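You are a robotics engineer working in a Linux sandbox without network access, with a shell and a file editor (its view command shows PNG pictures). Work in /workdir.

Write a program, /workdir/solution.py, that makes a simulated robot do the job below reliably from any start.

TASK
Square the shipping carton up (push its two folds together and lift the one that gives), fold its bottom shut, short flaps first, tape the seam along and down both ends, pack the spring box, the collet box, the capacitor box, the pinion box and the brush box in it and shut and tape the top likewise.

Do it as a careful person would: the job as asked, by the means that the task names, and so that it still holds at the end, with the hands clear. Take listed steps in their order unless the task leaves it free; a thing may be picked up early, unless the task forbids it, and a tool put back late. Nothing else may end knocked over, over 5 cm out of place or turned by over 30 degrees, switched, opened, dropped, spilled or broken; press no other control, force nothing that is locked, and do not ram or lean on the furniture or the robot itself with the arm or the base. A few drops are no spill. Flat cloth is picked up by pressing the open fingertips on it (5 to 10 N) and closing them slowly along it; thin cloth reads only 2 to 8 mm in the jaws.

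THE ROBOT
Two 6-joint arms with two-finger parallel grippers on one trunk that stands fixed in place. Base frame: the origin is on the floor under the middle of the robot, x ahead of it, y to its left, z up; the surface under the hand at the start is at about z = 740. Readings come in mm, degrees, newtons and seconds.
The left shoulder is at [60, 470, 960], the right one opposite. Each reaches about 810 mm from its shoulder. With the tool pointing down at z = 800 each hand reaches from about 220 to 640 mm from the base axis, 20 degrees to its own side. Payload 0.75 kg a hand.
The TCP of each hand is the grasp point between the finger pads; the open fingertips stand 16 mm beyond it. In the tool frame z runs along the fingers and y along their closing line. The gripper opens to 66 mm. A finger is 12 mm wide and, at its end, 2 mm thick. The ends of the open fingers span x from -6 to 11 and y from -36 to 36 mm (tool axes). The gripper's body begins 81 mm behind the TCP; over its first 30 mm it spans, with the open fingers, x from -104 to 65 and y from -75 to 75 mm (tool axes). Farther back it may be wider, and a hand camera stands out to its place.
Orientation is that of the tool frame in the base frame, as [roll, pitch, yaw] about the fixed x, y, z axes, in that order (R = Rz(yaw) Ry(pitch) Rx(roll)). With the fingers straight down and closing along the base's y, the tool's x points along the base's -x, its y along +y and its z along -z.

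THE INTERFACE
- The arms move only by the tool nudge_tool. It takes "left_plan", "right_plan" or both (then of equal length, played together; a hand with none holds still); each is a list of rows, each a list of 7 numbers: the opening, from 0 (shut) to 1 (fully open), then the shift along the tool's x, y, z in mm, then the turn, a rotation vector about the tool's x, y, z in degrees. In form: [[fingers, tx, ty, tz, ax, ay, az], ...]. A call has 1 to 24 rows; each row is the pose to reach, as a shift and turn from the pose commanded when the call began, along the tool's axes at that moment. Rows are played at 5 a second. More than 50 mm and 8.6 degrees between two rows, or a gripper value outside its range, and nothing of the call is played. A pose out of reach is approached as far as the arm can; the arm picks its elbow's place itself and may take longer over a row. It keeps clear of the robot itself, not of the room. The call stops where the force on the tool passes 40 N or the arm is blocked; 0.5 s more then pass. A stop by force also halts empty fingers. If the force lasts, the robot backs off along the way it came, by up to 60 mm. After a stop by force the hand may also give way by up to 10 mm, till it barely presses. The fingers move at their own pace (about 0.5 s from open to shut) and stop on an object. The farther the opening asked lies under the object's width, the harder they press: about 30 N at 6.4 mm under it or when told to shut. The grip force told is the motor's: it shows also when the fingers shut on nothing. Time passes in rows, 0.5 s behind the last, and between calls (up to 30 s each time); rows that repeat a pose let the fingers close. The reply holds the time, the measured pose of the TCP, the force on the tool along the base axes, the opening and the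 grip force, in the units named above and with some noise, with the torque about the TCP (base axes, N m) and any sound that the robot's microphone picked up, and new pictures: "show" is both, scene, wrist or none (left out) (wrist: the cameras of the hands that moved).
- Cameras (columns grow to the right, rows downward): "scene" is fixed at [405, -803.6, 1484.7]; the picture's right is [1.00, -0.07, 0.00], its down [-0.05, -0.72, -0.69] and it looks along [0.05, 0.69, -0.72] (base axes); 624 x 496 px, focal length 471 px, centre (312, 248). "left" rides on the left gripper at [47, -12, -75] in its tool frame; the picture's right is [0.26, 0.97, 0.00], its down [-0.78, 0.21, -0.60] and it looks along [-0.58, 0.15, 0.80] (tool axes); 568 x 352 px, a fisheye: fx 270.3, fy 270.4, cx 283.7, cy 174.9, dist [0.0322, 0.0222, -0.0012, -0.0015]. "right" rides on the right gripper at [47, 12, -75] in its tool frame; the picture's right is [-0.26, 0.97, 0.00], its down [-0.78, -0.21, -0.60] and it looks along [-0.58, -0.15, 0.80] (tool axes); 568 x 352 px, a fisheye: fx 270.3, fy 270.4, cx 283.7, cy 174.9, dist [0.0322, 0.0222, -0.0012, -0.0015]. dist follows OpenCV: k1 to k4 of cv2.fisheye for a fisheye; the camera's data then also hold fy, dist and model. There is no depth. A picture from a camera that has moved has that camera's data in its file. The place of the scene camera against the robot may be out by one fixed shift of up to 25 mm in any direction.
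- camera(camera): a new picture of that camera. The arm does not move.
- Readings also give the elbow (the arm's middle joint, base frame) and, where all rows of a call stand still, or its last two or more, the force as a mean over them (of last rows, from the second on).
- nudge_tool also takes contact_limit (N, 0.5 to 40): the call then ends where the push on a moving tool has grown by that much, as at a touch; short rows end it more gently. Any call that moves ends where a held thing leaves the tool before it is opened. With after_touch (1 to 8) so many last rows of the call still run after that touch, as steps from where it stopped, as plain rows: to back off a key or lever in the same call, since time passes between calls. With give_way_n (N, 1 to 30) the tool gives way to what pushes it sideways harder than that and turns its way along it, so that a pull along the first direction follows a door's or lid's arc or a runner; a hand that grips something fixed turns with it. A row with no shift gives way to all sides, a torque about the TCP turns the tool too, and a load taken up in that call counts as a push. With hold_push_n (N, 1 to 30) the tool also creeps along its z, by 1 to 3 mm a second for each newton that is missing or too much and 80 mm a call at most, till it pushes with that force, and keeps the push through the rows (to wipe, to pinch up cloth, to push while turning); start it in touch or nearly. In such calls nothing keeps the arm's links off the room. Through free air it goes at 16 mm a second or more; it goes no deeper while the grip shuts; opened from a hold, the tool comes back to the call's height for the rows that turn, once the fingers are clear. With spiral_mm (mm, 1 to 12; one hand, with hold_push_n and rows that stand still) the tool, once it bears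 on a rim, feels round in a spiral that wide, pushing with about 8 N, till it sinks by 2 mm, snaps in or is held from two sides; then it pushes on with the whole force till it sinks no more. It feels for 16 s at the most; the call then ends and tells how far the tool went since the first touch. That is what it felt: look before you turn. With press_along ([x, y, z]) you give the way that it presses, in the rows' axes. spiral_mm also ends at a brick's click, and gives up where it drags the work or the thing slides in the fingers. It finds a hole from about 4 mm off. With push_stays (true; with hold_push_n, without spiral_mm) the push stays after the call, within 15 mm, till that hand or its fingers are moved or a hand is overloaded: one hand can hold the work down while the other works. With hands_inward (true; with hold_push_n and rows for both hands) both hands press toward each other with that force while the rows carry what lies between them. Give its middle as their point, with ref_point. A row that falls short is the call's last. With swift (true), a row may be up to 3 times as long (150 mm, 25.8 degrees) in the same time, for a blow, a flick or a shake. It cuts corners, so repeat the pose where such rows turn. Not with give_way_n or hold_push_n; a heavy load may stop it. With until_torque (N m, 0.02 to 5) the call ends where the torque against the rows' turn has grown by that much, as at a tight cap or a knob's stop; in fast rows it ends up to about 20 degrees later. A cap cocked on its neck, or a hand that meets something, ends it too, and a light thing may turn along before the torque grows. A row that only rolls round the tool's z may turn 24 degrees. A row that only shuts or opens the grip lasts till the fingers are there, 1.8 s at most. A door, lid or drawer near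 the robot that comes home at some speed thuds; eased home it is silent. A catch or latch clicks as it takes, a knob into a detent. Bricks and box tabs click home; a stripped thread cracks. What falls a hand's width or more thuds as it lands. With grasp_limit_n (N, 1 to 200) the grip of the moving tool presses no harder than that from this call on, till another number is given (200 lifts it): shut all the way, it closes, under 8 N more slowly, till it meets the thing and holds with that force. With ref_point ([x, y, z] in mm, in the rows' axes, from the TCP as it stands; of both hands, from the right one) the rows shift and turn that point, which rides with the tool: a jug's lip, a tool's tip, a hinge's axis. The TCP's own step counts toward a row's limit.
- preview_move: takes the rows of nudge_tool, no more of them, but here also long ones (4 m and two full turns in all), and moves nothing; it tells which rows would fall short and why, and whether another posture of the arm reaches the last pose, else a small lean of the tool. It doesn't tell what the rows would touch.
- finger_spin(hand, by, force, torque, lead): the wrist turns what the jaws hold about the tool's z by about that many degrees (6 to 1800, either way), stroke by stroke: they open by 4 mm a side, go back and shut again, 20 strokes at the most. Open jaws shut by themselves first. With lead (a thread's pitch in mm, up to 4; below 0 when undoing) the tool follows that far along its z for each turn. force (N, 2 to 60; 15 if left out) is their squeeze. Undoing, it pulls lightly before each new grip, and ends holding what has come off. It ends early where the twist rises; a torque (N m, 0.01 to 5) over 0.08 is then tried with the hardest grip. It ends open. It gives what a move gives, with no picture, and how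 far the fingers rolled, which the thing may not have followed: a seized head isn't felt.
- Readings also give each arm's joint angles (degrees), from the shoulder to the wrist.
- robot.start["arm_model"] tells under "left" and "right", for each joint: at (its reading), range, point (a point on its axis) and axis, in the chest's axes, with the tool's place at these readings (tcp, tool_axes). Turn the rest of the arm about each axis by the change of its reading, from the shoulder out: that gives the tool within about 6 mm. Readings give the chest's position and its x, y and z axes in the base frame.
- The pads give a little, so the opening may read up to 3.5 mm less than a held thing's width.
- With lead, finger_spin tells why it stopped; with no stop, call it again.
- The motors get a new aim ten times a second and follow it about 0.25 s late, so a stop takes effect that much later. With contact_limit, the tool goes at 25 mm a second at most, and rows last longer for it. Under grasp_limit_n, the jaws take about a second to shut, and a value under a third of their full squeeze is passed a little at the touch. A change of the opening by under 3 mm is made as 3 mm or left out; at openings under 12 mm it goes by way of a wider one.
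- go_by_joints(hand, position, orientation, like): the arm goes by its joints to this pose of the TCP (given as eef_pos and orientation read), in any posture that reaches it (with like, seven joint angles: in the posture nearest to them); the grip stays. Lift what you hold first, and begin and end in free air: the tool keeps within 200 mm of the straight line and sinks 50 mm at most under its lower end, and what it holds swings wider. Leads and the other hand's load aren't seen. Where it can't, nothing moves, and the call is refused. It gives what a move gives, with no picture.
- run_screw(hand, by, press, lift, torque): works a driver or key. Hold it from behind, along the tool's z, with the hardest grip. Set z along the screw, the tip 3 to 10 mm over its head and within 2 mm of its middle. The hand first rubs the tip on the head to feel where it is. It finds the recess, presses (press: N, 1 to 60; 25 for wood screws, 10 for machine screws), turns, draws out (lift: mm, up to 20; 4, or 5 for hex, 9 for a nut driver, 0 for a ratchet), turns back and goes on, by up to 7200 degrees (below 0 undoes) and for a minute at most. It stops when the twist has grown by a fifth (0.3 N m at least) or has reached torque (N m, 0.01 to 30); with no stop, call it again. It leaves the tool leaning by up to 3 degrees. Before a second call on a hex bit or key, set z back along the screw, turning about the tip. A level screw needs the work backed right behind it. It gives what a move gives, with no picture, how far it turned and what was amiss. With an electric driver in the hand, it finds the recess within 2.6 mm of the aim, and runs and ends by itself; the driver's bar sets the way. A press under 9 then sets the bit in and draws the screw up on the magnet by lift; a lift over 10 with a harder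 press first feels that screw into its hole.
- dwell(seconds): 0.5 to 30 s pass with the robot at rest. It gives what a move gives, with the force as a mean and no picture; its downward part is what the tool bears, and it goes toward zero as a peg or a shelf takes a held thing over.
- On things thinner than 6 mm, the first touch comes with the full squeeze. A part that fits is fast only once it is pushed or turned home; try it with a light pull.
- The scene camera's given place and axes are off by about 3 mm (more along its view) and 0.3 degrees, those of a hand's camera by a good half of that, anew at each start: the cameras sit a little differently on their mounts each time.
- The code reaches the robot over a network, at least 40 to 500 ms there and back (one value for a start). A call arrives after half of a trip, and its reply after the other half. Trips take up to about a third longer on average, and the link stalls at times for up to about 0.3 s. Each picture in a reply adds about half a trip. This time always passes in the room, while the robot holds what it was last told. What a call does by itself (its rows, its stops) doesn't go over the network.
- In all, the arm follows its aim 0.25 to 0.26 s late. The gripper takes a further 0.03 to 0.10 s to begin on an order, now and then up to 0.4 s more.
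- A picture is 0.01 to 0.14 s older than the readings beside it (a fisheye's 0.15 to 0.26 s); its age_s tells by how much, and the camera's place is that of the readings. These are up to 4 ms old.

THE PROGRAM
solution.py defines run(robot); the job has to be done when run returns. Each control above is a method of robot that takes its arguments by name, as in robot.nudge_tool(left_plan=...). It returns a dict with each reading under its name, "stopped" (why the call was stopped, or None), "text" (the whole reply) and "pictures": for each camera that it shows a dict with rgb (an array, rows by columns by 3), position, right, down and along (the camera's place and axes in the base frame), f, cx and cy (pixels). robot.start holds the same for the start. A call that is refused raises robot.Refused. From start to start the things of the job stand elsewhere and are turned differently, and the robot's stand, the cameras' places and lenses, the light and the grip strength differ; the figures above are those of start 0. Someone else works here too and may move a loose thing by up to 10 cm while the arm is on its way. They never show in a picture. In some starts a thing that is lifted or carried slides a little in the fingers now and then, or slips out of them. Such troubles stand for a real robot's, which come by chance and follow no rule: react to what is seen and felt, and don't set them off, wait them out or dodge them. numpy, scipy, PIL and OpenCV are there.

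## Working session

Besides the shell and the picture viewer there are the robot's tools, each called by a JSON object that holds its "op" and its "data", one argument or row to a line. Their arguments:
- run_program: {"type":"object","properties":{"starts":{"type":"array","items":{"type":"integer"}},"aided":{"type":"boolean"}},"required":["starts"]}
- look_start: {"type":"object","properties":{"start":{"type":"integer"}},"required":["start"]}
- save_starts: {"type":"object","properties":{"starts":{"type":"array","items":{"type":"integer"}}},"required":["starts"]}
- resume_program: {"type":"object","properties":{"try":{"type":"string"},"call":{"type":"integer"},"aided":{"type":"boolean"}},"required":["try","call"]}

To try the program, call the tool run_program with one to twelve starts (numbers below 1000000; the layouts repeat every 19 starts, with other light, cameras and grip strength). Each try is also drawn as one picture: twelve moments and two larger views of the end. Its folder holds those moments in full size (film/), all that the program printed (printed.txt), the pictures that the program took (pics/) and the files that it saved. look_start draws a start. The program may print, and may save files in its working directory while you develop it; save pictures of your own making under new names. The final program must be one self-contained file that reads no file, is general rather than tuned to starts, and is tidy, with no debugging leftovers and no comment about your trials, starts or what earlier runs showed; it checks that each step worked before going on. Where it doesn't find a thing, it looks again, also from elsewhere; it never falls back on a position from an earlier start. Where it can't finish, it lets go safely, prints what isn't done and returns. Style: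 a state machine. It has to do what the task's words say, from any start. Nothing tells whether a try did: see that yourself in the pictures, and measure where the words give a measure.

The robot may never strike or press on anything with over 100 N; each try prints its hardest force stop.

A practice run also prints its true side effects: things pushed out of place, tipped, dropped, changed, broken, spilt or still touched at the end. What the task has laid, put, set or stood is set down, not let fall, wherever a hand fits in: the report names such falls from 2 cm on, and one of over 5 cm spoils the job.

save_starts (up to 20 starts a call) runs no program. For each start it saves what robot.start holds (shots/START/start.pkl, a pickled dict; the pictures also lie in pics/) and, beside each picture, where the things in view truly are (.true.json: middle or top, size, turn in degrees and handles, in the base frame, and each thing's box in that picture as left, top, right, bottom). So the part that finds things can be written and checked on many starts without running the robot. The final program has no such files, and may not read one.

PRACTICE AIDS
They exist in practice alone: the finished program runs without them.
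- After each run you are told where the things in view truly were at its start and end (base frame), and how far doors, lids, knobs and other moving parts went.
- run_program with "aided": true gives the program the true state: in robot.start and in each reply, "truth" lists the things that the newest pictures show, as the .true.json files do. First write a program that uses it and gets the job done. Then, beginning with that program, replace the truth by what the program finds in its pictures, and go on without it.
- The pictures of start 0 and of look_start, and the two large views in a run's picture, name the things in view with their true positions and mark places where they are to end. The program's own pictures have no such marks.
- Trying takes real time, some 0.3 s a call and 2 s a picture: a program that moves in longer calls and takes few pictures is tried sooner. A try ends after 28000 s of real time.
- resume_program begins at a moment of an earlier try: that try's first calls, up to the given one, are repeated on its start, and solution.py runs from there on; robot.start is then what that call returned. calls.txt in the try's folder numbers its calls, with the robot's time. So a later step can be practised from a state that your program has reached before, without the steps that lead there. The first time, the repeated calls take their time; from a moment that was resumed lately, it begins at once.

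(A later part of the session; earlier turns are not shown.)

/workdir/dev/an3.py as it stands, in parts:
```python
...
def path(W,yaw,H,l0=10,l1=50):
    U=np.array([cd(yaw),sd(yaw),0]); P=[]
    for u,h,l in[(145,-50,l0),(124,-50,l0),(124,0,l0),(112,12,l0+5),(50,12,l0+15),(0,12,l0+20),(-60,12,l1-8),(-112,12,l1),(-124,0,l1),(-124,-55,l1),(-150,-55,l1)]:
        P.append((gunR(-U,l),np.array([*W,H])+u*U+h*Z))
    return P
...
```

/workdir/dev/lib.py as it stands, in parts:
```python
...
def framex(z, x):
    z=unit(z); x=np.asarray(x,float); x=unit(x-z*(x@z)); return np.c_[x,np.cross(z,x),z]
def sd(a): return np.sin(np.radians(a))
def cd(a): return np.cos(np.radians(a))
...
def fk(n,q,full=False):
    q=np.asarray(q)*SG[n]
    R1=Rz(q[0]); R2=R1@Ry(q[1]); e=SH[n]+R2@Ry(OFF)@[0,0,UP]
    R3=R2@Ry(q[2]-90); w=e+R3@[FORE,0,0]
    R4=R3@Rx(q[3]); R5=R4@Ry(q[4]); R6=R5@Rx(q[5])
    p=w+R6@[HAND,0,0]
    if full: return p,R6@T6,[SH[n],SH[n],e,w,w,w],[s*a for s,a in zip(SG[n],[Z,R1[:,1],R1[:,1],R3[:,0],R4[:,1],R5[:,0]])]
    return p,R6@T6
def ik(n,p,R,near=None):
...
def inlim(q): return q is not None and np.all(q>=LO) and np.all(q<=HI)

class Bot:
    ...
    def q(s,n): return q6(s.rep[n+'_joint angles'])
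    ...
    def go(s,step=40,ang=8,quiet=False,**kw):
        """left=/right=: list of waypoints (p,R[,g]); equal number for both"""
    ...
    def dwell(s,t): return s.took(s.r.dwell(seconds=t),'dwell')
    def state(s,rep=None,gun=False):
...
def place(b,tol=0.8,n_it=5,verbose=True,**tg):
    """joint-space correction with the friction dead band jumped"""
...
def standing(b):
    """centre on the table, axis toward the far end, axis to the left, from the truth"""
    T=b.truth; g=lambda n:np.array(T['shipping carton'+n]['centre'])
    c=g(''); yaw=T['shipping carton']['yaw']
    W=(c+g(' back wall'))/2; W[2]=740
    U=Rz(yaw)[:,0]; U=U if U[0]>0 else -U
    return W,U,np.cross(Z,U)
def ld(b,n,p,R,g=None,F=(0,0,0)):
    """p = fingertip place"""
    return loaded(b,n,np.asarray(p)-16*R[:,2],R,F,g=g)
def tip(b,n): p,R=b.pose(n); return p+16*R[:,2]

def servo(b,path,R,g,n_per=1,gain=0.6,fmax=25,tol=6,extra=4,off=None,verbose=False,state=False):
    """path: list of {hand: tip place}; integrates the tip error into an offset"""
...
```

```bash
cd /workdir; cat dev/lib.py
```

```text
import numpy as np, pickle, os
from scipy.spatial.transform import Rotation as Rot, Slerp
np.set_printoptions(suppress=True, precision=1, linewidth=200)
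Z=np.array([0,0,1.0])
def rpy(o): return Rot.from_euler('xyz', o, degrees=True).as_matrix()
def to_rpy(R): return [float(v) for v in Rot.from_matrix(R).as_euler('xyz',degrees=True)]
def rv(v): return Rot.from_rotvec(v,degrees=True).as_matrix()
def to_rv(R): return Rot.from_matrix(R).as_rotvec(degrees=True)
def unit(v): v=np.asarray(v,float); return v/np.linalg.norm(v)
def frame(z, y):
    z=unit(z); y=np.asarray(y,float); y=unit(y-z*(y@z)); return np.c_[np.cross(y,z),y,z]
def framex(z, x):
    z=unit(z); x=np.asarray(x,float); x=unit(x-z*(x@z)); return np.c_[x,np.cross(z,x),z]
def sd(a): return np.sin(np.radians(a))
def cd(a): return np.cos(np.radians(a))
def Rx(a): c,s=cd(a),sd(a); return np.array([[1,0,0],[0,c,-s],[0,s,c]])
def Ry(a): c,s=cd(a),sd(a); return np.array([[c,0,s],[0,1,0],[-s,0,c]])
def Rz(a): c,s=cd(a),sd(a); return np.array([[c,-s,0],[s,c,0],[0,0,1]])
UP,FORE,HAND,OFF=305.94,300.0,200.0,11.31
SH={'left':np.array([60,470,960.]),'right':np.array([60,-470,960.])}
SG={'left':np.array([-1,1,1,-1,1,-1]),'right':np.ones(6)}
LO=np.array([-175,-104,2,-175,-105,-175.]); HI=np.array([175,70,178,175,126,175.])
T6=Ry(90)
def q6(j): return np.array([j[0],j[1],j[3],j[4],j[5],j[6]],float)
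def q7(q): return [float(v) for v in (q[0],q[1],0,q[2],q[3],q[4],q[5])]
def fk(n,q,full=False):
    q=np.asarray(q)*SG[n]
    R1=Rz(q[0]); R2=R1@Ry(q[1]); e=SH[n]+R2@Ry(OFF)@[0,0,UP]
    R3=R2@Ry(q[2]-90); w=e+R3@[FORE,0,0]
    R4=R3@Rx(q[3]); R5=R4@Ry(q[4]); R6=R5@Rx(q[5])
    p=w+R6@[HAND,0,0]
    if full: return p,R6@T6,[SH[n],SH[n],e,w,w,w],[s*a for s,a in zip(SG[n],[Z,R1[:,1],R1[:,1],R3[:,0],R4[:,1],R5[:,0]])]
    return p,R6@T6
def ik(n,p,R,near=None):
    w=np.asarray(p)-HAND*R[:,2]-SH[n]
    d=np.linalg.norm(w)
    if d>UP+FORE-0.5: return None
    q1=np.degrees(np.arctan2(w[1],w[0])); r=np.hypot(w[0],w[1])
    a=np.degrees(np.arccos((UP*UP+d*d-FORE*FORE)/(2*UP*d))); b=np.degrees(np.arccos((UP*UP+FORE*FORE-d*d)/(2*UP*FORE)))
    q2=np.degrees(np.arctan2(r,w[2]))-a-OFF; q3=180-b+OFF
    M=(Rz(q1)@Ry(q2+q3-90)).T@R@T6.T
    q5=np.degrees(np.arccos(np.clip(M[0,0],-1,1))); q4=np.degrees(np.arctan2(M[1,0],-M[2,0])); q6_=np.degrees(np.arctan2(M[0,1],M[0,2]))
    wr=lambda a:(a+180)%360-180
    c=[np.array([q1,q2,q3,q4,q5,q6_])*SG[n],np.array([q1,q2,q3,wr(q4+180),-q5,wr(q6_+180)])*SG[n]]
    if near is None: return c[0]
    return min(c,key=lambda q:np.abs(q-near).sum())
def fit(n,p,R,lim=598):
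    """leans the tool toward the shoulder till the wrist is within reach"""
    p=np.asarray(p,float); ax=np.cross(R[:,2],unit(p-SH[n]))
    for a in range(60):
        R2=rv(unit(ax)*a)@R if a else R
        if np.linalg.norm(p-HAND*R2[:,2]-SH[n])<=lim: return R2
    return R
def inlim(q): return q is not None and np.all(q>=LO) and np.all(q<=HI)

class Bot:
    def __init__(s,robot,state=None):
        s.r=robot; s.rep=robot.start; s.log=[]; s.ncall=0; s.truth={}
        s.cmd={n:[np.array(robot.start[n+'_eef_pos']),rpy(robot.start[n+'_orientation']),1.0] for n in SH}
        if state:
            f,k=state
            lg=pickle.load(open(f'/workdir/runs/{f}/log.pkl','rb'))
            s.log=[e for e in lg if e['n']<=k]; s.cmd=s.log[-1]['cmd']; s.ncall=k
            s.cmd={n:list(v) for n,v in s.cmd.items()}
            for e in s.log:
                for t in e['rep'].get('truth',[]): s.truth[t['name']]=t
        for t in robot.start.get('truth',[]): s.truth[t['name']]=t
    def took(s,rep,kind=''):
        s.ncall+=1
        if 'left_eef_pos' in rep: s.rep=rep
        for t in rep.get('truth',[]): s.truth[t['name']]=t
        r={k:v for k,v in rep.items() if k!='pictures'}
        s.log.append(dict(n=s.ncall,kind=kind,cmd={n:list(v) for n,v in s.cmd.items()},rep=r))
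        pickle.dump(s.log,open('log.pkl','wb'))
        return rep
    def pose(s,n): return np.array(s.rep[n+'_eef_pos']),rpy(s.rep[n+'_orientation'])
    def q(s,n): return q6(s.rep[n+'_joint angles'])
    def report(s,n):
        p,R=s.pose(n); c=s.cmd[n]
        extra=[l for l in s.rep['text'].split('\n') if not l.startswith(('left_','right_','chest','clock')) and 'joints allow' not in l]
        print(f"#{s.ncall} t={s.rep['clock']} {n[0]} at {p} d={p-c[0]} r={to_rv(R@c[1].T)} F={np.array(s.rep[n+'_force'])} op={s.rep[n+'_opening']} {(s.rep['stopped'] or ' '.join(extra))[:110]}")
    def joint(s,n,p,R,like=None):
        kw={} if like is None else {'like':q7(like)}
        rep=s.r.go_by_joints(hand=n,position=[float(v) for v in p],orientation=to_rpy(R),**kw)
        s.cmd[n][:2]=[np.array(p,float),R]; s.took(rep,'joint'); s.report(n); return rep
    def go(s,step=40,ang=8,quiet=False,**kw):
        """left=/right=: list of waypoints (p,R[,g]); equal number for both"""
        way={n:kw.pop(n) for n in SH if n in kw}
        for n in way:
            if not isinstance(way[n],list): way[n]=[way[n]]
        K=max(len(w) for w in way.values())
        for n in way: way[n]=way[n]+[way[n][-1]]*(K-len(way[n]))
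        cur={n:list(s.cmd[n]) for n in way}; rows={n:[] for n in way}
        for k in range(K):
            tg={}
            m=1
            for n in way:
                w=way[n][k]; p=cur[n][0] if w[0] is None else np.array(w[0],float); R=cur[n][1] if w[1] is None else w[1]; g=w[2] if len(w)>2 else cur[n][2]
                R=fit(n,p,R,602); tg[n]=[p,R,g]
                m=max(m,np.ceil(np.linalg.norm(p-cur[n][0])/step-1e-6),np.ceil(np.linalg.norm(to_rv(cur[n][1].T@R))/ang-1e-6))
            for n in way:
                d=to_rv(cur[n][1].T@tg[n][1])
                for i in range(1,int(m)+1):
                    rows[n].append([cur[n][0]+(tg[n][0]-cur[n][0])*i/m,cur[n][1]@rv(d*i/m),tg[n][2]])
                cur[n]=tg[n]
        N=len(next(iter(rows.values()))); show=kw.pop('show',None)
        for n in way:
            q=s.q(n)
            for p,R,g in rows[n]:
                q2=ik(n,p,R,q)
                if not inlim(q2): raise RuntimeError(f'out of reach {n} {p} {q2}')
                q=q2
        for a in range(0,N,24):
            plan={}
            for n in way:
                p0,R0,_=s.cmd[n]
                plan[n+'_plan']=[[float(v) for v in (g,*(R0.T@(p-p0)),*to_rv(R0.T@R))] for p,R,g in rows[n][a:a+24]]
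            if a+24>=N and show: plan['show']=show
            rep=s.r.nudge_tool(**plan,**kw)
            for n in way: s.cmd[n]=list(rows[n][a:a+24][-1])
            s.took(rep,'nudge')
            if 'out of reach' in rep['text'] or 'would meet' in rep['text']: print('!!',notes(rep))
            if rep['stopped']:
                for n in way: s.cmd[n][:2]=s.pose(n)
                break
        if not quiet or rep['stopped']:
            for n in way: s.report(n)
        return rep
    def settle(s,tol=2.0,n_it=3,**tg):
        """integral correction of position toward targets {hand:(p,R)}"""
        for it in range(n_it):
            way={}
            for n,(p,R) in tg.items():
                a,A=s.pose(n)
                if np.linalg.norm(p-a)>tol: way[n]=(s.cmd[n][0]+(p-a),None)
            if not way: break
            s.go(quiet=True,**way)
        for n,(p,R) in tg.items(): print('   settled',n,s.pose(n)[0]-p,'#',s.ncall)
    def look(s,cam='scene'):
        rep=s.r.camera(camera=cam); s.took(rep,'cam'); return rep
    def dwell(s,t): return s.took(s.r.dwell(seconds=t),'dwell')
    def state(s,rep=None,gun=False):
        rep=rep or s.look()
        out=f"#{s.ncall} "; J={}
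        for t in rep['truth']:
            n=t['name']
            if n=='shipping carton': out+="C%d,%d,%d"%tuple(t['centre'])+f" y{t['yaw']:.0f} t{t['tilt']} "
            elif 'now' in t: J[''.join(w[0] for w in n.split()[2:]).upper()]=t['now']
            elif 'tape' in n and gun: out+=str(t)
        g=lambda *k:'/'.join(f"{J[a]:.0f}" if a in J else '-' for a in k)
        print(out+'w'+g('LW')+' sB'+g('LBF','RBF')+' lB'+g('FBF','BBF')+' sT'+g('LTF','RTF')+' lT'+g('FTF','BTF'))

KP=np.array([85,265,227,48,70,25])*np.pi/180   # N m / deg
SAG=np.array([0,-0.55,-0.6,0,0.1,0]); FRIC=np.array([0.33,0.38,0.5,0.4,0.25,0.35])
def jac(n,q,tip=0):
    p,R,P,A=fk(n,q,True); p=p+tip*R[:,2]
    return np.array([np.r_[np.cross(a,(p-o)/1000),a] for o,a in zip(P,A)]).T
def loaded(b,n,p,R,F,tip=14,g=None):
    """command that makes the hand at (p,R) push with F"""
    R=fit(n,p,R); q=ik(n,p,R,b.q(n)); dq=jac(n,q,tip)[:3].T@np.asarray(F,float)/KP
    r=fk(n,q+dq+SAG)
    return r if g is None else (*r,g)
def push(b,n,tip=14):
    p,R=b.pose(n); q=ik(n,p,R,b.q(n)); qc=ik(n,b.cmd[n][0],b.cmd[n][1],q)
    if qc is None or q is None: return np.zeros(3)
    w=1/(FRIC*KP)
    return np.linalg.lstsq(jac(n,q,tip)[:3].T*w[:,None],(qc-q-SAG)*KP*w,rcond=None)[0]

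def rel(b,**kw):
    """rows given as base-frame shifts from the present command: hand=[(g,dp),...]"""
    plan={}
    for n in SH:
        if n in kw:
            R=b.cmd[n][1]; plan[n+'_plan']=[[float(v) for v in (g,*(R.T@np.asarray(d,float)),0,0,0)] for g,d in kw.pop(n)]
    rep=b.r.nudge_tool(**plan,**kw); b.took(rep,'rel')
    return rep
def notes(rep): return ' | '.join(l for l in rep['text'].split('\n') if not l.startswith(('left_','right_','chest','clock')) and 'joints allow' not in l)
def touch(b,hands,drop=12):
    """lower until the tips rest on the table; returns"""
    b.go(quiet=True,step=4,**{n:(b.cmd[n][0]-drop*Z,None) for n in hands})

def place(b,tol=0.8,n_it=5,verbose=True,**tg):
    """joint-space correction with the friction dead band jumped"""
    for it in range(n_it):
        way={}
        for n,t in tg.items():
            p,R=t[:2]; a,A=b.pose(n)
            if np.linalg.norm(p-a)<=tol: continue
            q=ik(n,a,A,b.q(n)); qd=ik(n,p,R,q); qc=ik(n,*b.cmd[n][:2],q)
            e=qd-q; lead=qc-q-SAG
            # wrist joints: only fix large errors, and let the first three joints make up for the rest
            move=np.abs(e)>np.array([0,0,0,1.0,1.0,1.5]); J=jac(n,q)[:3]*1000*np.pi/180
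            e[3:]*=move[3:]
            e[:3]=np.linalg.solve(J[:,:3],p-a-J[:,3:]@e[3:])
            move[:3]=np.abs(e[:3])>0.03
            s=np.sign(e); new=np.where(s*lead>0.6*FRIC,lead,s*0.8*FRIC)
            qn=np.where(move,q+e+SAG+new,qc)
            way[n]=fk(n,qn)
        if not way: break
        b.go(quiet=True,**way)
    if verbose: print('   placed',*[f"{n} {b.pose(n)[0]-t[0]}" for n,t in tg.items()],'#',b.ncall,'it',it)
def find_table(b,n,drop=30,step=3):
    z=b.pose(n)[0][2]; out=[]
    for i in range(int(drop/step)):
        b.go(quiet=True,**{n:(b.cmd[n][0]-step*Z,None)})
        z2=b.pose(n)[0][2]; out.append(round(z2,1))
        if len(out)>3 and out[-3]-out[-1]<0.4*step: break
    print('   z',out)
    return out[-1]

def touch_down(b,hands,step=2.5,maxn=16):
    """lower until each hand stalls; returns reading heights"""
    hist={n:[b.pose(n)[0][2]] for n in hands}; todo=list(hands)
    for i in range(maxn):
        b.go(quiet=True,**{n:(b.cmd[n][0]-step*Z,None) for n in todo})
        for n in list(todo):
            h=hist[n]; h.append(round(b.pose(n)[0][2],1))
            if h[0]-h[-1]>5 and h[-2]-h[-1]<0.35*step: todo.remove(n)
        if not todo: break
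    print('   z',{n:np.array(h) for n,h in hist.items()},'#',b.ncall)
    return {n:h[-1] for n,h in hist.items()}

def tru(b,*keys):
    for k,t in b.truth.items():
        if any(x in k for x in keys): print('   ',{a:v for a,v in t.items() if a not in('box','size','moves','shut_open')})

ROLLER=np.array([141.5,-50.5,0])
def gunpose(t):
    """gun axes from truth (centre, handle, yaw, tilt): ambiguous in general, good for small roll"""
    gx=np.array([cd(t['yaw'])*cd(t['tilt']),sd(t['yaw'])*cd(t['tilt']),-sd(t['tilt'])]); gy=np.array([-sd(t['yaw']),cd(t['yaw']),0])
    return np.array(t['centre']),np.c_[gx,gy,np.cross(gx,gy)]
def gunR(M,lean):
    """gun axes: travelling along M, handle leaning forward by lean from the vertical"""
    gx=-Z*cd(lean)-M*sd(lean); gy=Z*sd(lean)-M*cd(lean); return np.c_[gx,gy,np.cross(gx,gy)]

CAMP={'left':np.array([47,-12,-75.]),'right':np.array([47,12,-75.])}
def aim(n,at,frm,up=Z,near=None,tiltup=22):
    """tool pose that puts the hand camera at frm, seeing `at` above the fingertips"""
    d=unit(np.asarray(at,float)-frm); u=unit(up-d*(up@d)); a=36-tiltup
    z=d*cd(a)+u*sd(a); R=framex(z,u)
    return np.asarray(frm)-R@CAMP[n],R

def standing(b):
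    """centre on the table, axis toward the far end, axis to the left, from the truth"""
    T=b.truth; g=lambda n:np.array(T['shipping carton'+n]['centre'])
    c=g(''); yaw=T['shipping carton']['yaw']
    W=(c+g(' back wall'))/2; W[2]=740
    U=Rz(yaw)[:,0]; U=U if U[0]>0 else -U
    return W,U,np.cross(Z,U)
def ld(b,n,p,R,g=None,F=(0,0,0)):
    """p = fingertip place"""
    return loaded(b,n,np.asarray(p)-16*R[:,2],R,F,g=g)
def tip(b,n): p,R=b.pose(n); return p+16*R[:,2]

def servo(b,path,R,g,n_per=1,gain=0.6,fmax=25,tol=6,extra=4,off=None,verbose=False,state=False):
    """path: list of {hand: tip place}; integrates the tip error into an offset"""
    off=off or {n:np.zeros(3) for n in path[0]}
    for i,T in enumerate(path):
        for it in range(extra):
            b.go(quiet=True,step=6,**{n:ld(b,n,T[n]+off[n],R[n],g) for n in T})
            e={n:T[n]-tip(b,n) for n in T}
            for n in T:
                F=push(b,n); d=gain*e[n]
                if np.linalg.norm(F)>fmax and d@F>0: d=d-unit(F)*(d@unit(F))
                off[n]=off[n]+d
            if max(np.linalg.norm(v) for v in e.values())<tol: break
        if verbose:
            print(i,it,*[f"{(-e[n]).round().astype(int)} F{push(b,n).round().astype(int)}" for n in T],end=' ')
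            b.state() if state else print()
    return off

def roller(b):
    t=b.truth['red tape gun']; G=np.array(t['centre']); h=np.array(t['handles'][0])
    return t
```

```bash
cd /workdir; cat solution.py; head -c 5000 runs/055_start18/printed.txt
```

```text
import sys; sys.path.insert(0,'/workdir/dev')
from lib import *
def run(robot):
    b=Bot(robot,('050_start18',132))
    W,U,L=standing(b)
    if U[1]<0: U=-U
    H=168.5; S={'left':1,'right':-1}
    RR=lambda a:{n:framex(-Z*cd(a)-s*U*sd(a),-Z) for n,s in S.items()}
    T=lambda n,d,h: W+S[n]*U*(110-d)+(H+h)*Z
    R=RR(72)
    b.go(quiet=True,right=(T('right',-60,170),None))
    b.go(quiet=True,**{n:ld(b,n,T(n,-50,120),R[n],1) for n in S})
    b.go(quiet=True,**{n:ld(b,n,T(n,-25,56),R[n],1) for n in S}); b.state()
    arc=lambda a,r=54,o=4:{n:T(n,r*sd(a)-o*cd(a),r*cd(a)+o*sd(a)) for n in S}
    off=None
    for a,k,g in((0,72,1),(12,70,1),(24,64,1),(36,56,1),(48,48,1),(60,40,1),(75,34,1),(90,30,.7),(105,28,.4),(120,26,.4),(132,24,.4),(142,24,.4),(152,24,.4)):
        R=RR(k); off=servo(b,[arc(a)],R,g,off=off,verbose=True,state=True,fmax=18,extra=3,tol=4)
    b.dwell(15); b.state()
    b.go(quiet=True,step=8,**{n:ld(b,n,T(n,45,10),R[n]) for n in S})
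    b.go(quiet=True,**{n:ld(b,n,T(n,-20,120),R[n]) for n in S}); b.state()
    print(standing(b))
#136 C361,-131,864 y-87 t90 w82 sB0/1 lB0/1 sT0/-0 lT-/-
0 1 [ 2  3 -2] F[ 3 -6  0] [ 2 -2  1] F[1 3 0] #139 C359,-134,864 y-86 t90 w82 sB1/1 lB0/1 sT0/-0 lT-/-
0 1 [ 0  0 -1] F[ 2 -5  0] [ 1 -1 -3] F[1 3 0] #142 C358,-144,864 y-69 t90 w71 sB4/5 lB0/1 sT0/-0 lT-/-
0 1 [-1  0  0] F[ 2 -5 -1] [-2  1 -3] F[-2  1  2] #145 C342,-149,864 y-51 t90 w57 sB4/3 lB-0/0 sT0/-0 lT-/-
0 0 [-1 -1  0] F[ 0 -2 -1] [-1  0 -1] F[1 3 0] #147 C329,-153,864 y-42 t90 w50 sB2/2 lB-0/0 sT-/-0 lT-/1
0 2 [-2 -3  4] F[ 3 -4 -3] [ 4 -1  1] F[-1  4  1] #151 C330,-145,864 y-39 t90 w42 sB4/4 lB-1/-1 sT-/-0 lT-/-1
0 2 [ 0 -4  6] F[ 4 -4 -7] [-5  9  3] F[0 3 0] #155 C338,-133,864 y-33 t90 w32 sB6/5 lB-4/-4 sT0/-0 lT-/-3
0 2 [ -1   3 -10] F[ 4 -5 -8] [-3  4  0] F[ 0  2 -1] #159 C344,-140,864 y-27 t90 w30 sB2/2 lB-1/-1 sT-/-0 lT-/-2
0 2 [-2 -2  4] F[  5  -5 -14] [ 1 -1  0] F[ 0  3 -3] #163 C352,-141,864 y-26 t90 w27 sB2/2 lB-1/-1 sT-/-0 lT-/-4
0 2 [ 0 -2 17] F[  1   2 -19] [ 6  7 10] F[  1   2 -12] #167 C365,-136,864 y-27 t90 w26 sB2/2 lB-1/-1 sT0/-0 lT-/2
0 2 [ 7  9 30] F[  4  -7 -27] [-11  -7 -11] F[0 0 1] #171 C376,-165,872 y-27 t95 w42 sB1/1 lB-1/-1 sT-/-1 lT-0/3
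#172 t=234.0 l at [443.5 -53.  927.9] d=[0. 0. 0.] r=[0. 0. 0.] F=[ 3.5 -3.6  2.5] op=25.9 stopped in row 3 (left hand): the force on the tool passed its limit at 40 N (the readings are from after the 
#172 t=234.0 r at [ 438.2 -215.2  886.7] d=[0. 0. 0.] r=[0. 0. 0.] F=[3.2 0.1 0.4] op=26.5 stopped in row 3 (left hand): the force on the tool passed its limit at 40 N (the readings are from after the 
#174 t=239.0 l at [437.9 -61.4 930.4] d=[0. 0. 0.] r=[0. 0. 0.] F=[-11.1  12.9  -1.3] op=25.9 stopped in row 2 (left hand): the force on the tool passed its limit at 40 N (the readings are from after the 
#174 t=239.0 r at [ 442.6 -213.3  892.4] d=[0. 0. 0.] r=[0. 0. 0.] F=[0.2 0.5 0.5] op=26.7 stopped in row 2 (left hand): the force on the tool passed its limit at 40 N (the readings are from after the 
0 2 [ 6  0 42] F[ 2 -3 -4] [ 1 -2  2] F[ 1  1 -5] #175 C384,-170,866 y-21 t91 w42 sB1/1 lB-1/-1 sT-/-1 lT-0/-0
#176 t=243.6 l at [436.6 -66.7 930.6] d=[0. 0. 0.] r=[0. 0. 0.] F=[ 5.7 -7.4  1.7] op=25.9 stopped in row 17 (left hand): the force on the tool passed its limit at 40 N (the readings are from after the
#176 t=243.6 r at [ 443.5 -212.7  891.8] d=[0. 0. 0.] r=[0. 0. 0.] F=[-2.7 -1.3 -1.4] op=26.7 stopped in row 17 (left hand): the force on the tool passed its limit at 40 N (the readings are from after the
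#177 t=248.0 l at [436.2 -66.8 930.3] d=[0. 0. 0.] r=[0. 0. 0.] F=[ 4.5 -4.3  1.9] op=25.9 stopped in row 18 (left hand): the force on the tool passed its limit at 40 N (the readings are from after the
#177 t=248.0 r at [ 445.  -212.6  891.8] d=[0. 0. 0.] r=[0. 0. 0.] F=[1.1 0.  0. ] op=26.7 stopped in row 18 (left hand): the force on the tool passed its limit at 40 N (the readings are from after the
#178 t=252.5 l at [435.3 -69.  930. ] d=[0. 0. 0.] r=[0. 0. 0.] F=[ 1.4 -1.4  1.3] op=25.9 stopped in row 19 (left hand): the force on the tool passed its limit at 40 N (the readings are from after the
#178 t=252.5 r at [ 444.2 -214.2  887.6] d=[0. 0. 0.] r=[0. 0. 0.] F=[ 0.1  0.5 -0.5] op=26.7 stopped in row 19 (left hand): the force on the tool passed its limit at 40 N (the readings are from after the
0 2 [  5 -16  50] F[ 2 -3 -4] [3 4 5] F[ 1  1 -5] #179 C384,-175,864 y-19 t90 w40 sB1/1 lB1/-1 sT-/-1 lT1/-
#180 t=257.2 l at [435.  -69.2 929.5] d=[0. 0. 0.] r=[0. 0. 0.] F=[ 1.7 -1.8  1. ] op=25.9 stopped in row 18 (left hand): the force on the tool passed its limit at 40 N (the readings are from after the
#180 t=257.2 r at [ 444.2 -217.5  884. ] d=[0. 0. 0.] r=[0. 0. 0.] F=[1.1 0.8 0.7] op=26.7 stopped in row 18 (left hand): the force on the tool passed its limit at 40 N (the readings are from after the
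#182 t=266.8 l at [407.7 -19.8 762.7] d=[0. 0. 0.] r=[0. 0. 0.] F=[-0.8  3.7  4.5] op=26.7 stopped in row 16 (left hand): the force on the tool passed its limit at 40 N (the readings are from after the
#182 t=266.8 r at [ 440.8 -225.9  872. ] d=[0. 0. 0.] r=[0. 0. 0.] F=[ 2.1  0.8 -0.3] op=26.7 stopped in row 16 (left hand): the force on the tool passed its limit at 40 N (the readings are from after the
0 2 [ -25   30 -115] F[  2   0 -14] [ 0 -4 -6] F[-1 -1 -6] #184 C397,-191,864 y-20 t90 w52 sB1/1 lB1/- sT0/-1 lT1/-0
#186 C397,-191,864 y-20 t90 w52 sB1/1 lB1/- sT0/-1 lT1/-0
#190 C432,-198,864 y-13 t90 w52 sB1/1 lB1/-1 sT0/-1 lT1/-0
(array([ 491., -149.,  740.]), array([ 1. , -0.2,  0. ]), array([ 0.2,  1. , -0. ]))
```

```bash
cd /workdir; cat dev/an3.py; cat dev/dry.py; ls runs | tail -5; ls runs/050_start18; sed -n 100,135p runs/050_start18/calls.txt | cut -c1-150
```

```text
from lib import *
def toolpose(G,rol,phi,flip,gx=-73):
    z=np.array([cd(phi),0,-sd(phi)]); x=np.array([-1.,0,0])*(-1 if flip else 1)
    rel=framex(z,x); return rol+G@(np.array([gx,-17,-4])-ROLLER),G@rel
def path(W,yaw,H,l0=10,l1=50):
    U=np.array([cd(yaw),sd(yaw),0]); P=[]
    for u,h,l in[(145,-50,l0),(124,-50,l0),(124,0,l0),(112,12,l0+5),(50,12,l0+15),(0,12,l0+20),(-60,12,l1-8),(-112,12,l1),(-124,0,l1),(-124,-55,l1),(-150,-55,l1)]:
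        P.append((gunR(-U,l),np.array([*W,H])+u*U+h*Z))
    return P
def score(W,yaw,phi,flip,gx):
    best=None
    for br in(0,1):
        worst=1e9;QQ=[]
        for H in(914,846):
            q=None;Q=[]
            for G,r in path(W,yaw,H):
                p,R=toolpose(G,r,phi,flip,gx)
                if q is None:
                    q=ik('right',p,R)
                    if q is None: return None
                    if br: q=ik('right',p,R,q+[0,0,0,180*(1 if q[3]<0 else -1),-2*q[4],180*(1 if q[5]<0 else -1)])
                q2=ik('right',p,R,q)
                if q2 is None: return None
                d=np.linalg.norm(p-200*R[:,2]-SH['right']); w=p-200*R[:,2]-SH['right']
                m=min((q2-LO).min(),(HI-q2).min(),(605-d)/2,abs(q2[4])*1.5,np.hypot(*w[:2])/4)
                if np.abs(q2-q).max()>90: m=-1
                worst=min(worst,m); q=q2;Q.append(q)
            QQ+=Q
        if best is None or worst>best[0]: best=(worst,br,np.array(QQ))
    return best
if __name__=='__main__':
  for flip in(0,1):
    for phi,gx in((30,-73),(43,-64),(55,-45),(85,-45)):
        print('flip',flip,'phi',phi)
        for yaw in(15,0,-15,-30,-45,-60):
            print('  ',yaw,*[ (lambda s:'  --' if s is None or s[0]<0 else f'{s[0]:3.0f}'+'ab'[s[1]])(score((x,y),yaw,phi,flip,gx))+(' |' if y==-180 else '') for x in(400,440,480) for y in(0,-60,-120,-180)])
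"""runs solution.py against a perfect follower, to catch reach and syntax errors"""
import sys,re,os,runpy,pickle,copy
sys.path.insert(0,'/workdir/dev')
from lib import *
src=open('/workdir/solution.py').read()
m=re.search(r"Bot\(robot,\('(\w+)',(\d+)\)",src)
if m:
    lg=[e for e in pickle.load(open(f'/workdir/runs/{m[1]}/log.pkl','rb')) if e['n']<=int(m[2])]
    rep=[e['rep'] for e in lg if 'left_eef_pos' in e['rep']][-1]; cmd={n:list(v) for n,v in lg[-1]['cmd'].items()}
    T={}
    for e in lg:
        for t in e['rep'].get('truth',[]): T[t['name']]=t
    rep=dict(rep,truth=list(T.values()))
else:
    rep=pickle.load(open(f'/workdir/shots/{sys.argv[1]}/start.pkl','rb')); rep['truth']=[]
    cmd={n:[np.array(rep[n+'_eef_pos']),rpy(rep[n+'_orientation']),1] for n in SH}
class F:
    Refused=RuntimeError
    start=rep
    def out(s,like={}):
        global rep
        rep=dict(rep,stopped=None,text='')
        for n in SH:
            q=ik(n,*cmd[n][:2],like.get(n,q6(rep[n+'_joint angles'])))
            assert inlim(q),(n,cmd[n][0],q)
            p,R=fk(n,q-SAG); rep[n+'_eef_pos']=list(p); rep[n+'_orientation']=to_rpy(R); rep[n+'_joint angles']=q7(q-SAG)
        return rep
    def nudge_tool(s,**k):
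        for n in SH:
            if n+'_plan' in k:
                r=k[n+'_plan'][-1]; p,R,_=cmd[n]; cmd[n]=[p+R@r[1:4],R@rv(r[4:]),r[0]]
        return s.out()
    def go_by_joints(s,hand,position,orientation,like=None):
        cmd[hand][:2]=np.array(position),rpy(orientation); return s.out({hand:q6(like)} if like else {})
    def camera(s,camera): return s.out()
    def dwell(s,seconds): return s.out()
os.chdir('/tmp')
import io,contextlib
buf=io.StringIO()
try:
    with contextlib.redirect_stdout(buf): runpy.run_path('/workdir/solution.py')['run'](F())
    print('dry ok')
except Exception as e:
    import traceback; tb=traceback.extract_tb(e.__traceback__)
    print('DRY FAIL',repr(e),[(t.lineno,t.line[:90]) for t in tb if 'solution' in t.filename])
if '-v' in sys.argv: print(buf.getvalue())
051_start18
052_start18
053_start18
054_start18
055_start18
calls.txt
film
film.png
log.pkl
pics
printed.txt
solution.py
100 142.1 s nudge_tool
101 142.4 s camera
102 144.6 s nudge_tool
103 145.6 s nudge_tool
104 146.6 s nudge_tool
105 147.6 s nudge_tool
106 148.7 s nudge_tool
107 149.0 s camera
108 151.1 s nudge_tool
109 151.4 s camera
110 153.6 s nudge_tool
111 153.8 s camera
112 158.6 s nudge_tool
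113 158.9 s camera
114 164.5 s nudge_tool
115 164.8 s camera
116 166.8 s nudge_tool
117 167.1 s camera
118 168.2 s nudge_tool
119 169.2 s nudge_tool
120 170.3 s nudge_tool
121 171.3 s nudge_tool
122 172.3 s nudge_tool
123 173.4 s nudge_tool
124 173.7 s camera
125 179.5 s nudge_tool
126 181.3 s nudge_tool
127 182.4 s nudge_tool
128 183.4 s nudge_tool
129 184.4 s nudge_tool
130 186.9 s nudge_tool
131 189.6 s nudge_tool
132 189.9 s camera
133 191.7 s nudge_tool
134 195.1 s nudge_tool
135 196.3 s nudge_tool
```

```bash
cd /workdir; ls runs/030_start18 runs/029_start18; cat dev/an5.py; ls view | head -80
```

```text
runs/029_start18:
calls.txt
film
film.png
log.pkl
pics
printed.txt
solution.py

runs/030_start18:
calls.txt
film
film.png
log.pkl
pics
printed.txt
solution.py
import sys; sys.path.insert(0,'/workdir/dev')
from vis import *
ims=[]
for s in range(19):
    c=load(f'shots/{s}/pics/000_scene')
    xs=np.arange(820,150,-2.6); ys=np.arange(420,-780,-2.6)
    P=np.stack([xs[:,None]+0*ys,ys+0*xs[:,None],np.full((len(xs),len(ys)),745.)],-1)
    uv=proj(c,P.reshape(-1,3)).reshape(len(xs),len(ys),2).astype(np.float32)
    im=cv2.remap(c['rgb'],uv[...,0],uv[...,1],cv2.INTER_LINEAR)
    for x in range(200,801,100):
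        for y in range(-700,401,100): cv2.circle(im,(int((420-y)/2.6),int((820-x)/2.6)),2 if (x,y)!=(400,0) else 4,(0,255,0),-1)
    cv2.putText(im,str(s),(5,25),0,0.9,(255,255,0),2); ims.append(im)
ims.append(ims[0]*0)
cv2.imwrite('view/a.png',np.vstack([np.hstack(ims[i:i+4]) for i in range(0,20,4)])[:,:,::-1])
a.png
b.png
m0.png
m12.png
m18.png
m6.png
s0.png
```

```bash
cd /workdir; cat runs/030_start18/solution.py; cat runs/050_start18/solution.py; cat runs/029_start18/solution.py; python3 dev/an5.py; cd dev; python3 an3.py 2>&1 | sed -n '9,16p;41,48p'
```

```text
import sys; sys.path.insert(0,'/workdir/dev')
from lib import *
def run(robot):
    b=Bot(robot,('029_start18',95))
    C=np.array([467,-13,740.]); X=Rz(-90)[:,0]; Y=np.cross(Z,X)
    P=lambda x,y,z: C+x*X+y*Y+z*Z
    b.joint('left',[300,330,1050],framex(-Z,[-1,0,0]),like=[20,10,80,0,90,20])
    R0=frame(Y,-Z)
    b.go(quiet=True,right=(np.array([330,-330,1020]),None,0.6))
    b.joint('right',P(20,-175,200),R0,like=[85,40,97,-94,87,52])
    b.go(quiet=True,right=loaded(b,'right',P(20,-170,154),R0,[0,0,0]))
    place(b,tol=2,right=(P(20,-160,154),R0))
    b.look('right')
    b.go(step=20,right=(b.cmd['right'][0]+114*Y,None))
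    place(b,tol=2,right=(P(20,-46,154),R0))
    b.state()
    b.go(right=[(None,None,0.3),(None,None,0.15),(None,None,0),(None,None,0),(None,None,0)])
    b.state()
    b.go(step=15,right=(b.cmd['right'][0]+80*Z-30*Y,None)); b.state()
    R1=rv(-X*90)@R0
    b.go(step=15,ang=5,right=([430,-120,1010],R1)); b.state()
    b.go(step=15,ang=5,right=([398,-158,980],Rz(-115)@R1)); b.state()
    b.go(step=10,right=([398,-158,935],None)); b.state()
    touch_down(b,['right'],step=4); b.state()
    b.go(right=[(None,None,0.3),(None,None,0.4),(None,None,0.4)]); b.state()
    b.go(step=15,right=(b.cmd['right'][0]+130*Z,None)); b.state()
import sys; sys.path.insert(0,'/workdir/dev')
from lib import *
def run(robot):
    b=Bot(robot,('049_start18',130))
    b.go(quiet=True,step=15,right=(b.cmd['right'][0]+130*Z,None)); b.state()
    W,U,L=standing(b)
    if U[1]<0: U=-U
    print(W,U)
    H=168.5; S={'left':1,'right':-1}
    RR=lambda a:{n:framex(-Z*cd(a)-s*U*sd(a),-Z) for n,s in S.items()}
    T=lambda n,d,h: W+S[n]*U*(110-d)+(H+h)*Z
    R=RR(50)
    b.go(quiet=True,right=(T('right',-60,170),None))
    b.go(quiet=True,**{n:ld(b,n,T(n,-50,120),R[n],1) for n in S})
    b.go(quiet=True,**{n:ld(b,n,T(n,-25,56),R[n],1) for n in S}); b.state()
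    arc=lambda a,r=54,o=6:{n:T(n,r*sd(a)-o*cd(a),r*cd(a)+o*sd(a)) for n in S}
    off=servo(b,[arc(a) for a in (0,12,24,36,48,60,75,90)],R,1,verbose=True,state=True)
    for a,k in((105,42),(120,34),(132,30),(142,30),(152,30)):
        R=RR(k); off=servo(b,[arc(a)],R,0.7,off=off,verbose=True,state=True,fmax=20,extra=3,tol=4)
    b.dwell(15); b.state()
    b.go(quiet=True,step=8,**{n:ld(b,n,T(n,45,10),R[n]) for n in S})
    b.go(quiet=True,**{n:ld(b,n,T(n,-20,120),R[n]) for n in S}); b.state()
    print(standing(b))
import sys; sys.path.insert(0,'/workdir/dev')
from lib import *
def run(robot):
    b=Bot(robot,('027_start18',86))
    C=np.array([466,-19,740.]); X=Rz(-92)[:,0]; Y=np.cross(Z,X)
    P=lambda x,y,z: C+x*X+y*Y+z*Z
    pl,RL=b.pose('left')
    b.go(quiet=True,right=(P(330,0,150),None))
    b.go(quiet=True,step=5,left=(pl-10*Y+4*Z,None)); b.state()
    b.go(quiet=True,step=10,left=(pl-50*Y+30*Z,None)); b.state()
    b.go(quiet=True,step=20,left=(pl-90*Y+130*Z,None)); b.state()
    b.dwell(20); b.state()
   15   --   --   --   -- |   --   --   --   -- |   --   --   --   -- |
   0   --   --   --   -- |   --   --   --   -- |   --   --   --   -- |
   -15   --   --   --   -- |   --   --   --   -- |   --   --   --   -- |
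   -30   --   --   --   -- |   --   --   --   -- |   --   --   --   -- |
   -45   --   --   --   -- |   --   --   --   -- |   --   --   --   -- |
   -60   --   --   --   -- |   --   --   --   -- |   --   --   --   -- |
flip 0 phi 55
   15   --   --   4a   1a |   --   --   --   0a |   --   --   --   -- |
   -45   --   --  23a  37a |   --   --  23a  38a |   --   --  21a  37a |
   -60   --   --   --   8a |   --   --   --   7a |   --   --   --   4a |
flip 1 phi 55
   15   --   --   7b   1b |   --   --   --   0b |   --   --   --   -- |
   0   3a  11a  11b  13b |   --   1b   --   -- |   --   --   --   3b |
   -15  16a   9a   8a  18b |  10a  11a  15a   -- |   --   7a  16a  12a |
   -30  26a  20a  13a  13a |  27a  19a  14a  11a |  16a  21a  15a   7a |
   -45   --   8a  13a   -- |   --  13a  18a  22a |   --  19a  23a  18a |
```

View /workdir/view/a.png

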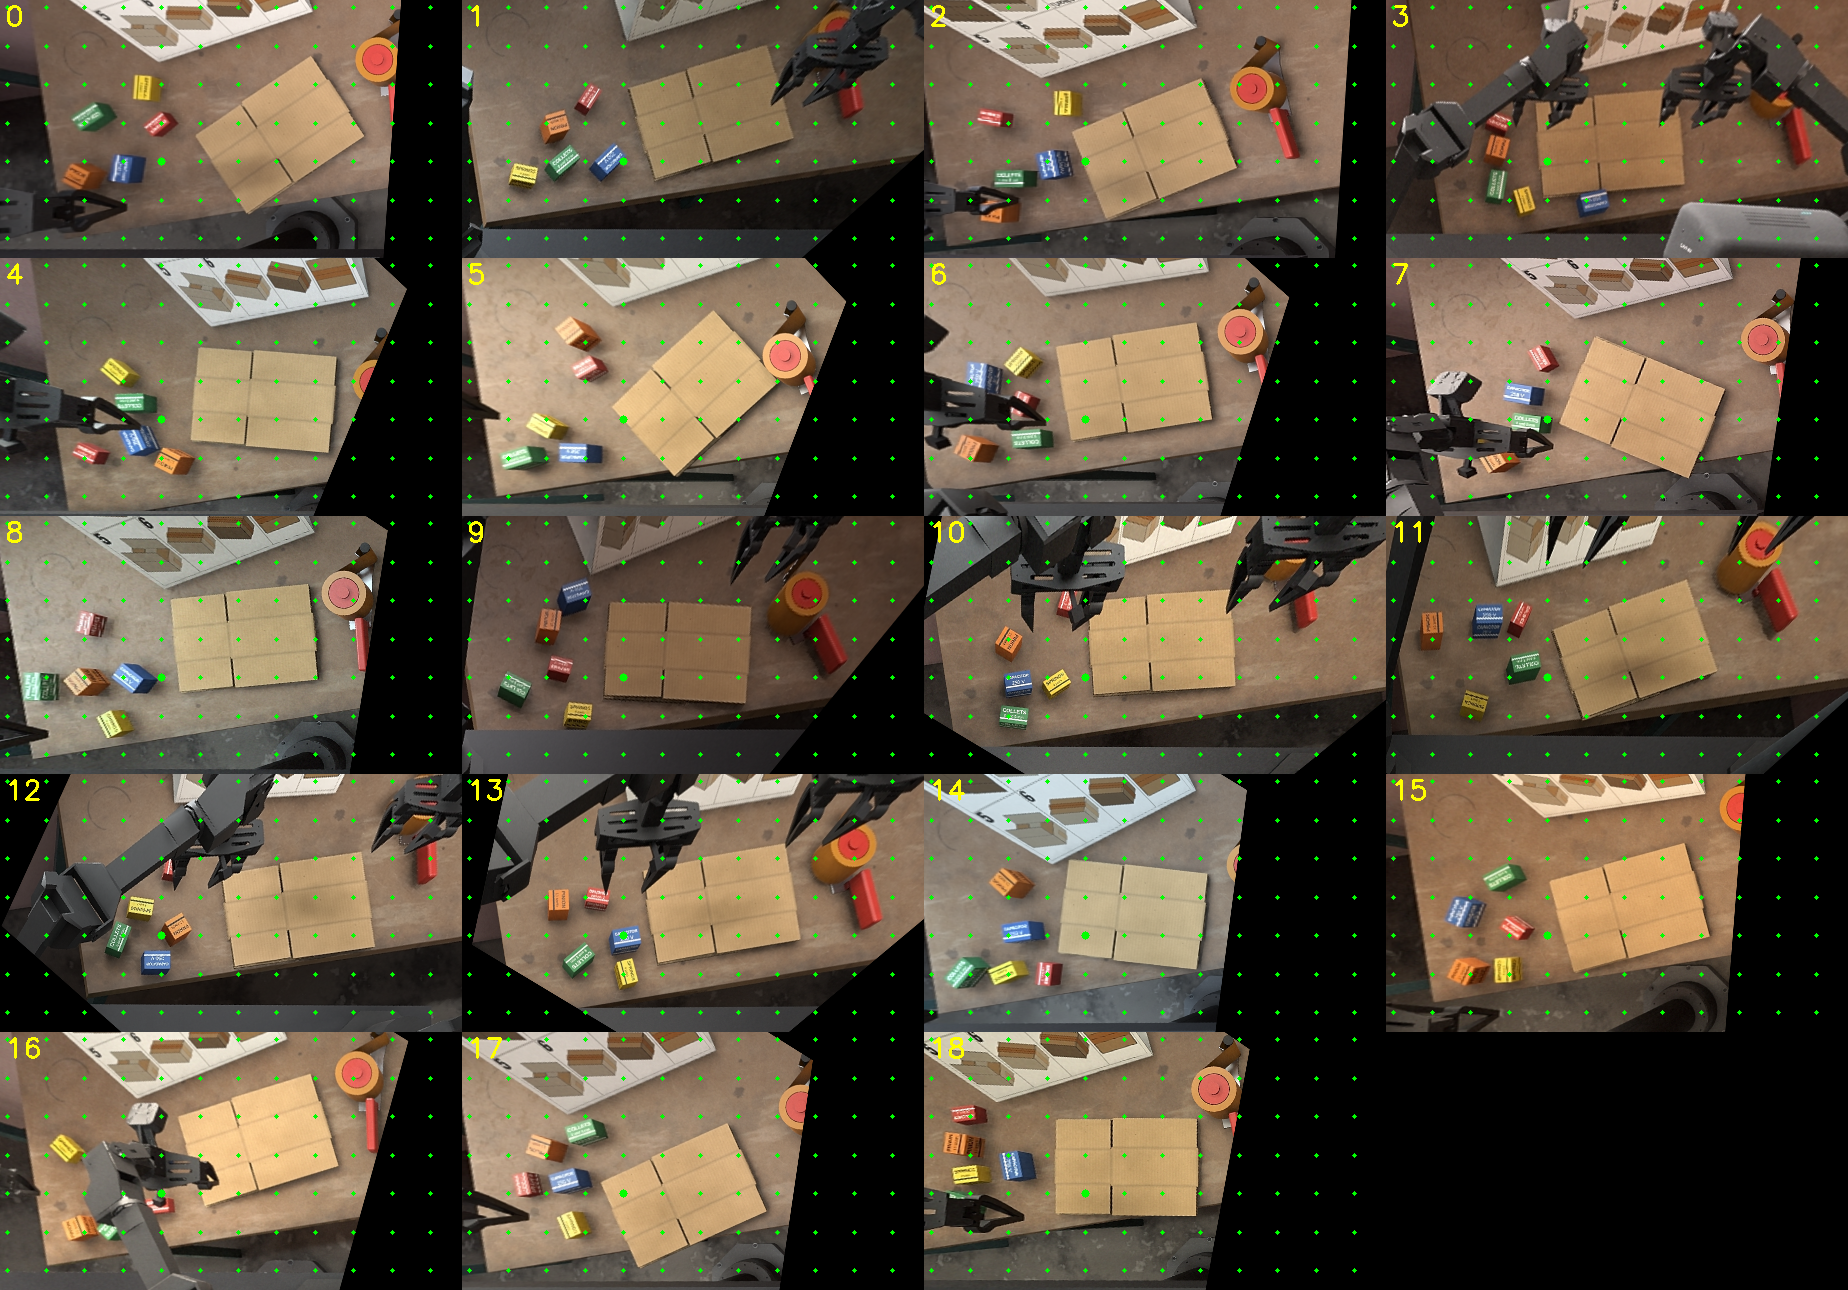

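```bash
cd /workdir; cat >> dev/lib.py <<'EOF'

def jmove(b,quiet=True,**tg):
    """joint-space interpolation as rows; tg hand=(p,R,g)"""
    way={}; N=1; Q={}
    for n,t in tg.items():
        q0=ik(n,*b.cmd[n][:2],b.q(n)); q1=ik(n,t[0],t[1],q0 if len(t)<4 else t[3]); assert inlim(q1),(n,q1)
        Q[n]=(q0,q1); N=max(N,int(np.abs(q1-q0).max()/4)+1)
    for n,(q0,q1) in Q.items(): way[n]=[(*fk(n,q0+(q1-q0)*i/N),tg[n][2]) for i in range(1,N+1)]
    return b.go(quiet=quiet,step=48,ang=8.5,**way)
def pinchR(U,side,s,bend,lam):
    """side=+1: flap on the +L side; s=+1: the hand leans over the +U end"""
    L=np.cross(Z,U); rad=Z*cd(bend)-side*L*sd(bend)
    z=-(rad*cd(lam)+s*U*sd(lam)); x=-rad*sd(lam)+s*U*cd(lam)
    return framex(z,x),rad
def pinchT(W,U,H,side,s,bend,lam,r,u):
    R,rad=pinchR(U,side,s,bend,lam)
    return W+H*Z+side*77*np.cross(Z,U)+s*u*U+r*rad,R
EOF
cat > solution.py <<'EOF'
import sys; sys.path.insert(0,'/workdir/dev')
from lib import *
def pinch(b,n,side,s,H,lam=45,r=20,u=55):
    W,U,L=standing(b)
    if U[1]>0: U=-U
    p,R=pinchT(W,U,H,side,s,0,lam,r,u)
    jmove(b,**{n:ld(b,n,p+130*Z+s*U*30,R,0.7)})
    b.go(quiet=True,step=20,**{n:ld(b,n,p,R,0.7)})
    place(b,tol=2,verbose=False,**{n:(p-16*R[:,2],R)})
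    b.go(quiet=True,**{n:[(None,None,0.3),(None,None,0.15),(None,None,0),(None,None,0),(None,None,0)]}); b.state()
    return W,U
def short(b,n,a,s,W,U,side,H=168.5):
    L=np.cross(Z,U); p0=tip(b,a)
    RR=lambda k: framex(-Z*cd(k)-s*U*sd(k),-Z)
    T=lambda d,h: W+s*U*(110-d)+side*L*15+(H+h)*Z+(tip(b,a)-p0)*[1,1,0]
    jmove(b,**{n:ld(b,n,T(-40,130),RR(50),0)})
    b.go(quiet=True,**{n:ld(b,n,T(-25,55),RR(50),0)})
    off=None
    for d,h,k in((0,55,50),(20,55,50),(40,45,45),(52,25,35),(55,0,25),(50,-22,20),(44,-38,20),(40,-48,20)):
        off=servo(b,[{n:T(d,h)}],{n:RR(k)},0,off=off,verbose=True,state=True,fmax=12,extra=2,tol=4)
    b.dwell(15); b.state()
    b.go(quiet=True,step=10,**{n:ld(b,n,T(45,20),RR(20))})
    b.go(quiet=True,**{n:ld(b,n,T(0,140),RR(40))}); b.state()
def run(robot):
    b=Bot(robot,('050_start18',132)); H=172.5
    W,U=pinch(b,'right',1,1,H)
    b.state(); W=standing(b)[0]
    short(b,'left','right',-1,W,U,1)
    W,U=pinch(b,'left',-1,-1,H)
    b.go(quiet=True,right=[(None,None,0.5)]*3); b.go(quiet=True,right=(b.cmd['right'][0]+130*Z,None)); b.state()
    W=standing(b)[0]
    short(b,'right','left',1,W,U,-1)
    W,U=pinch(b,'right',1,1,H)
    print(b.ncall,W,U,tip(b,'left'),tip(b,'right'))
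EOF
python3 dev/dry.py
```

```text
dry ok
```

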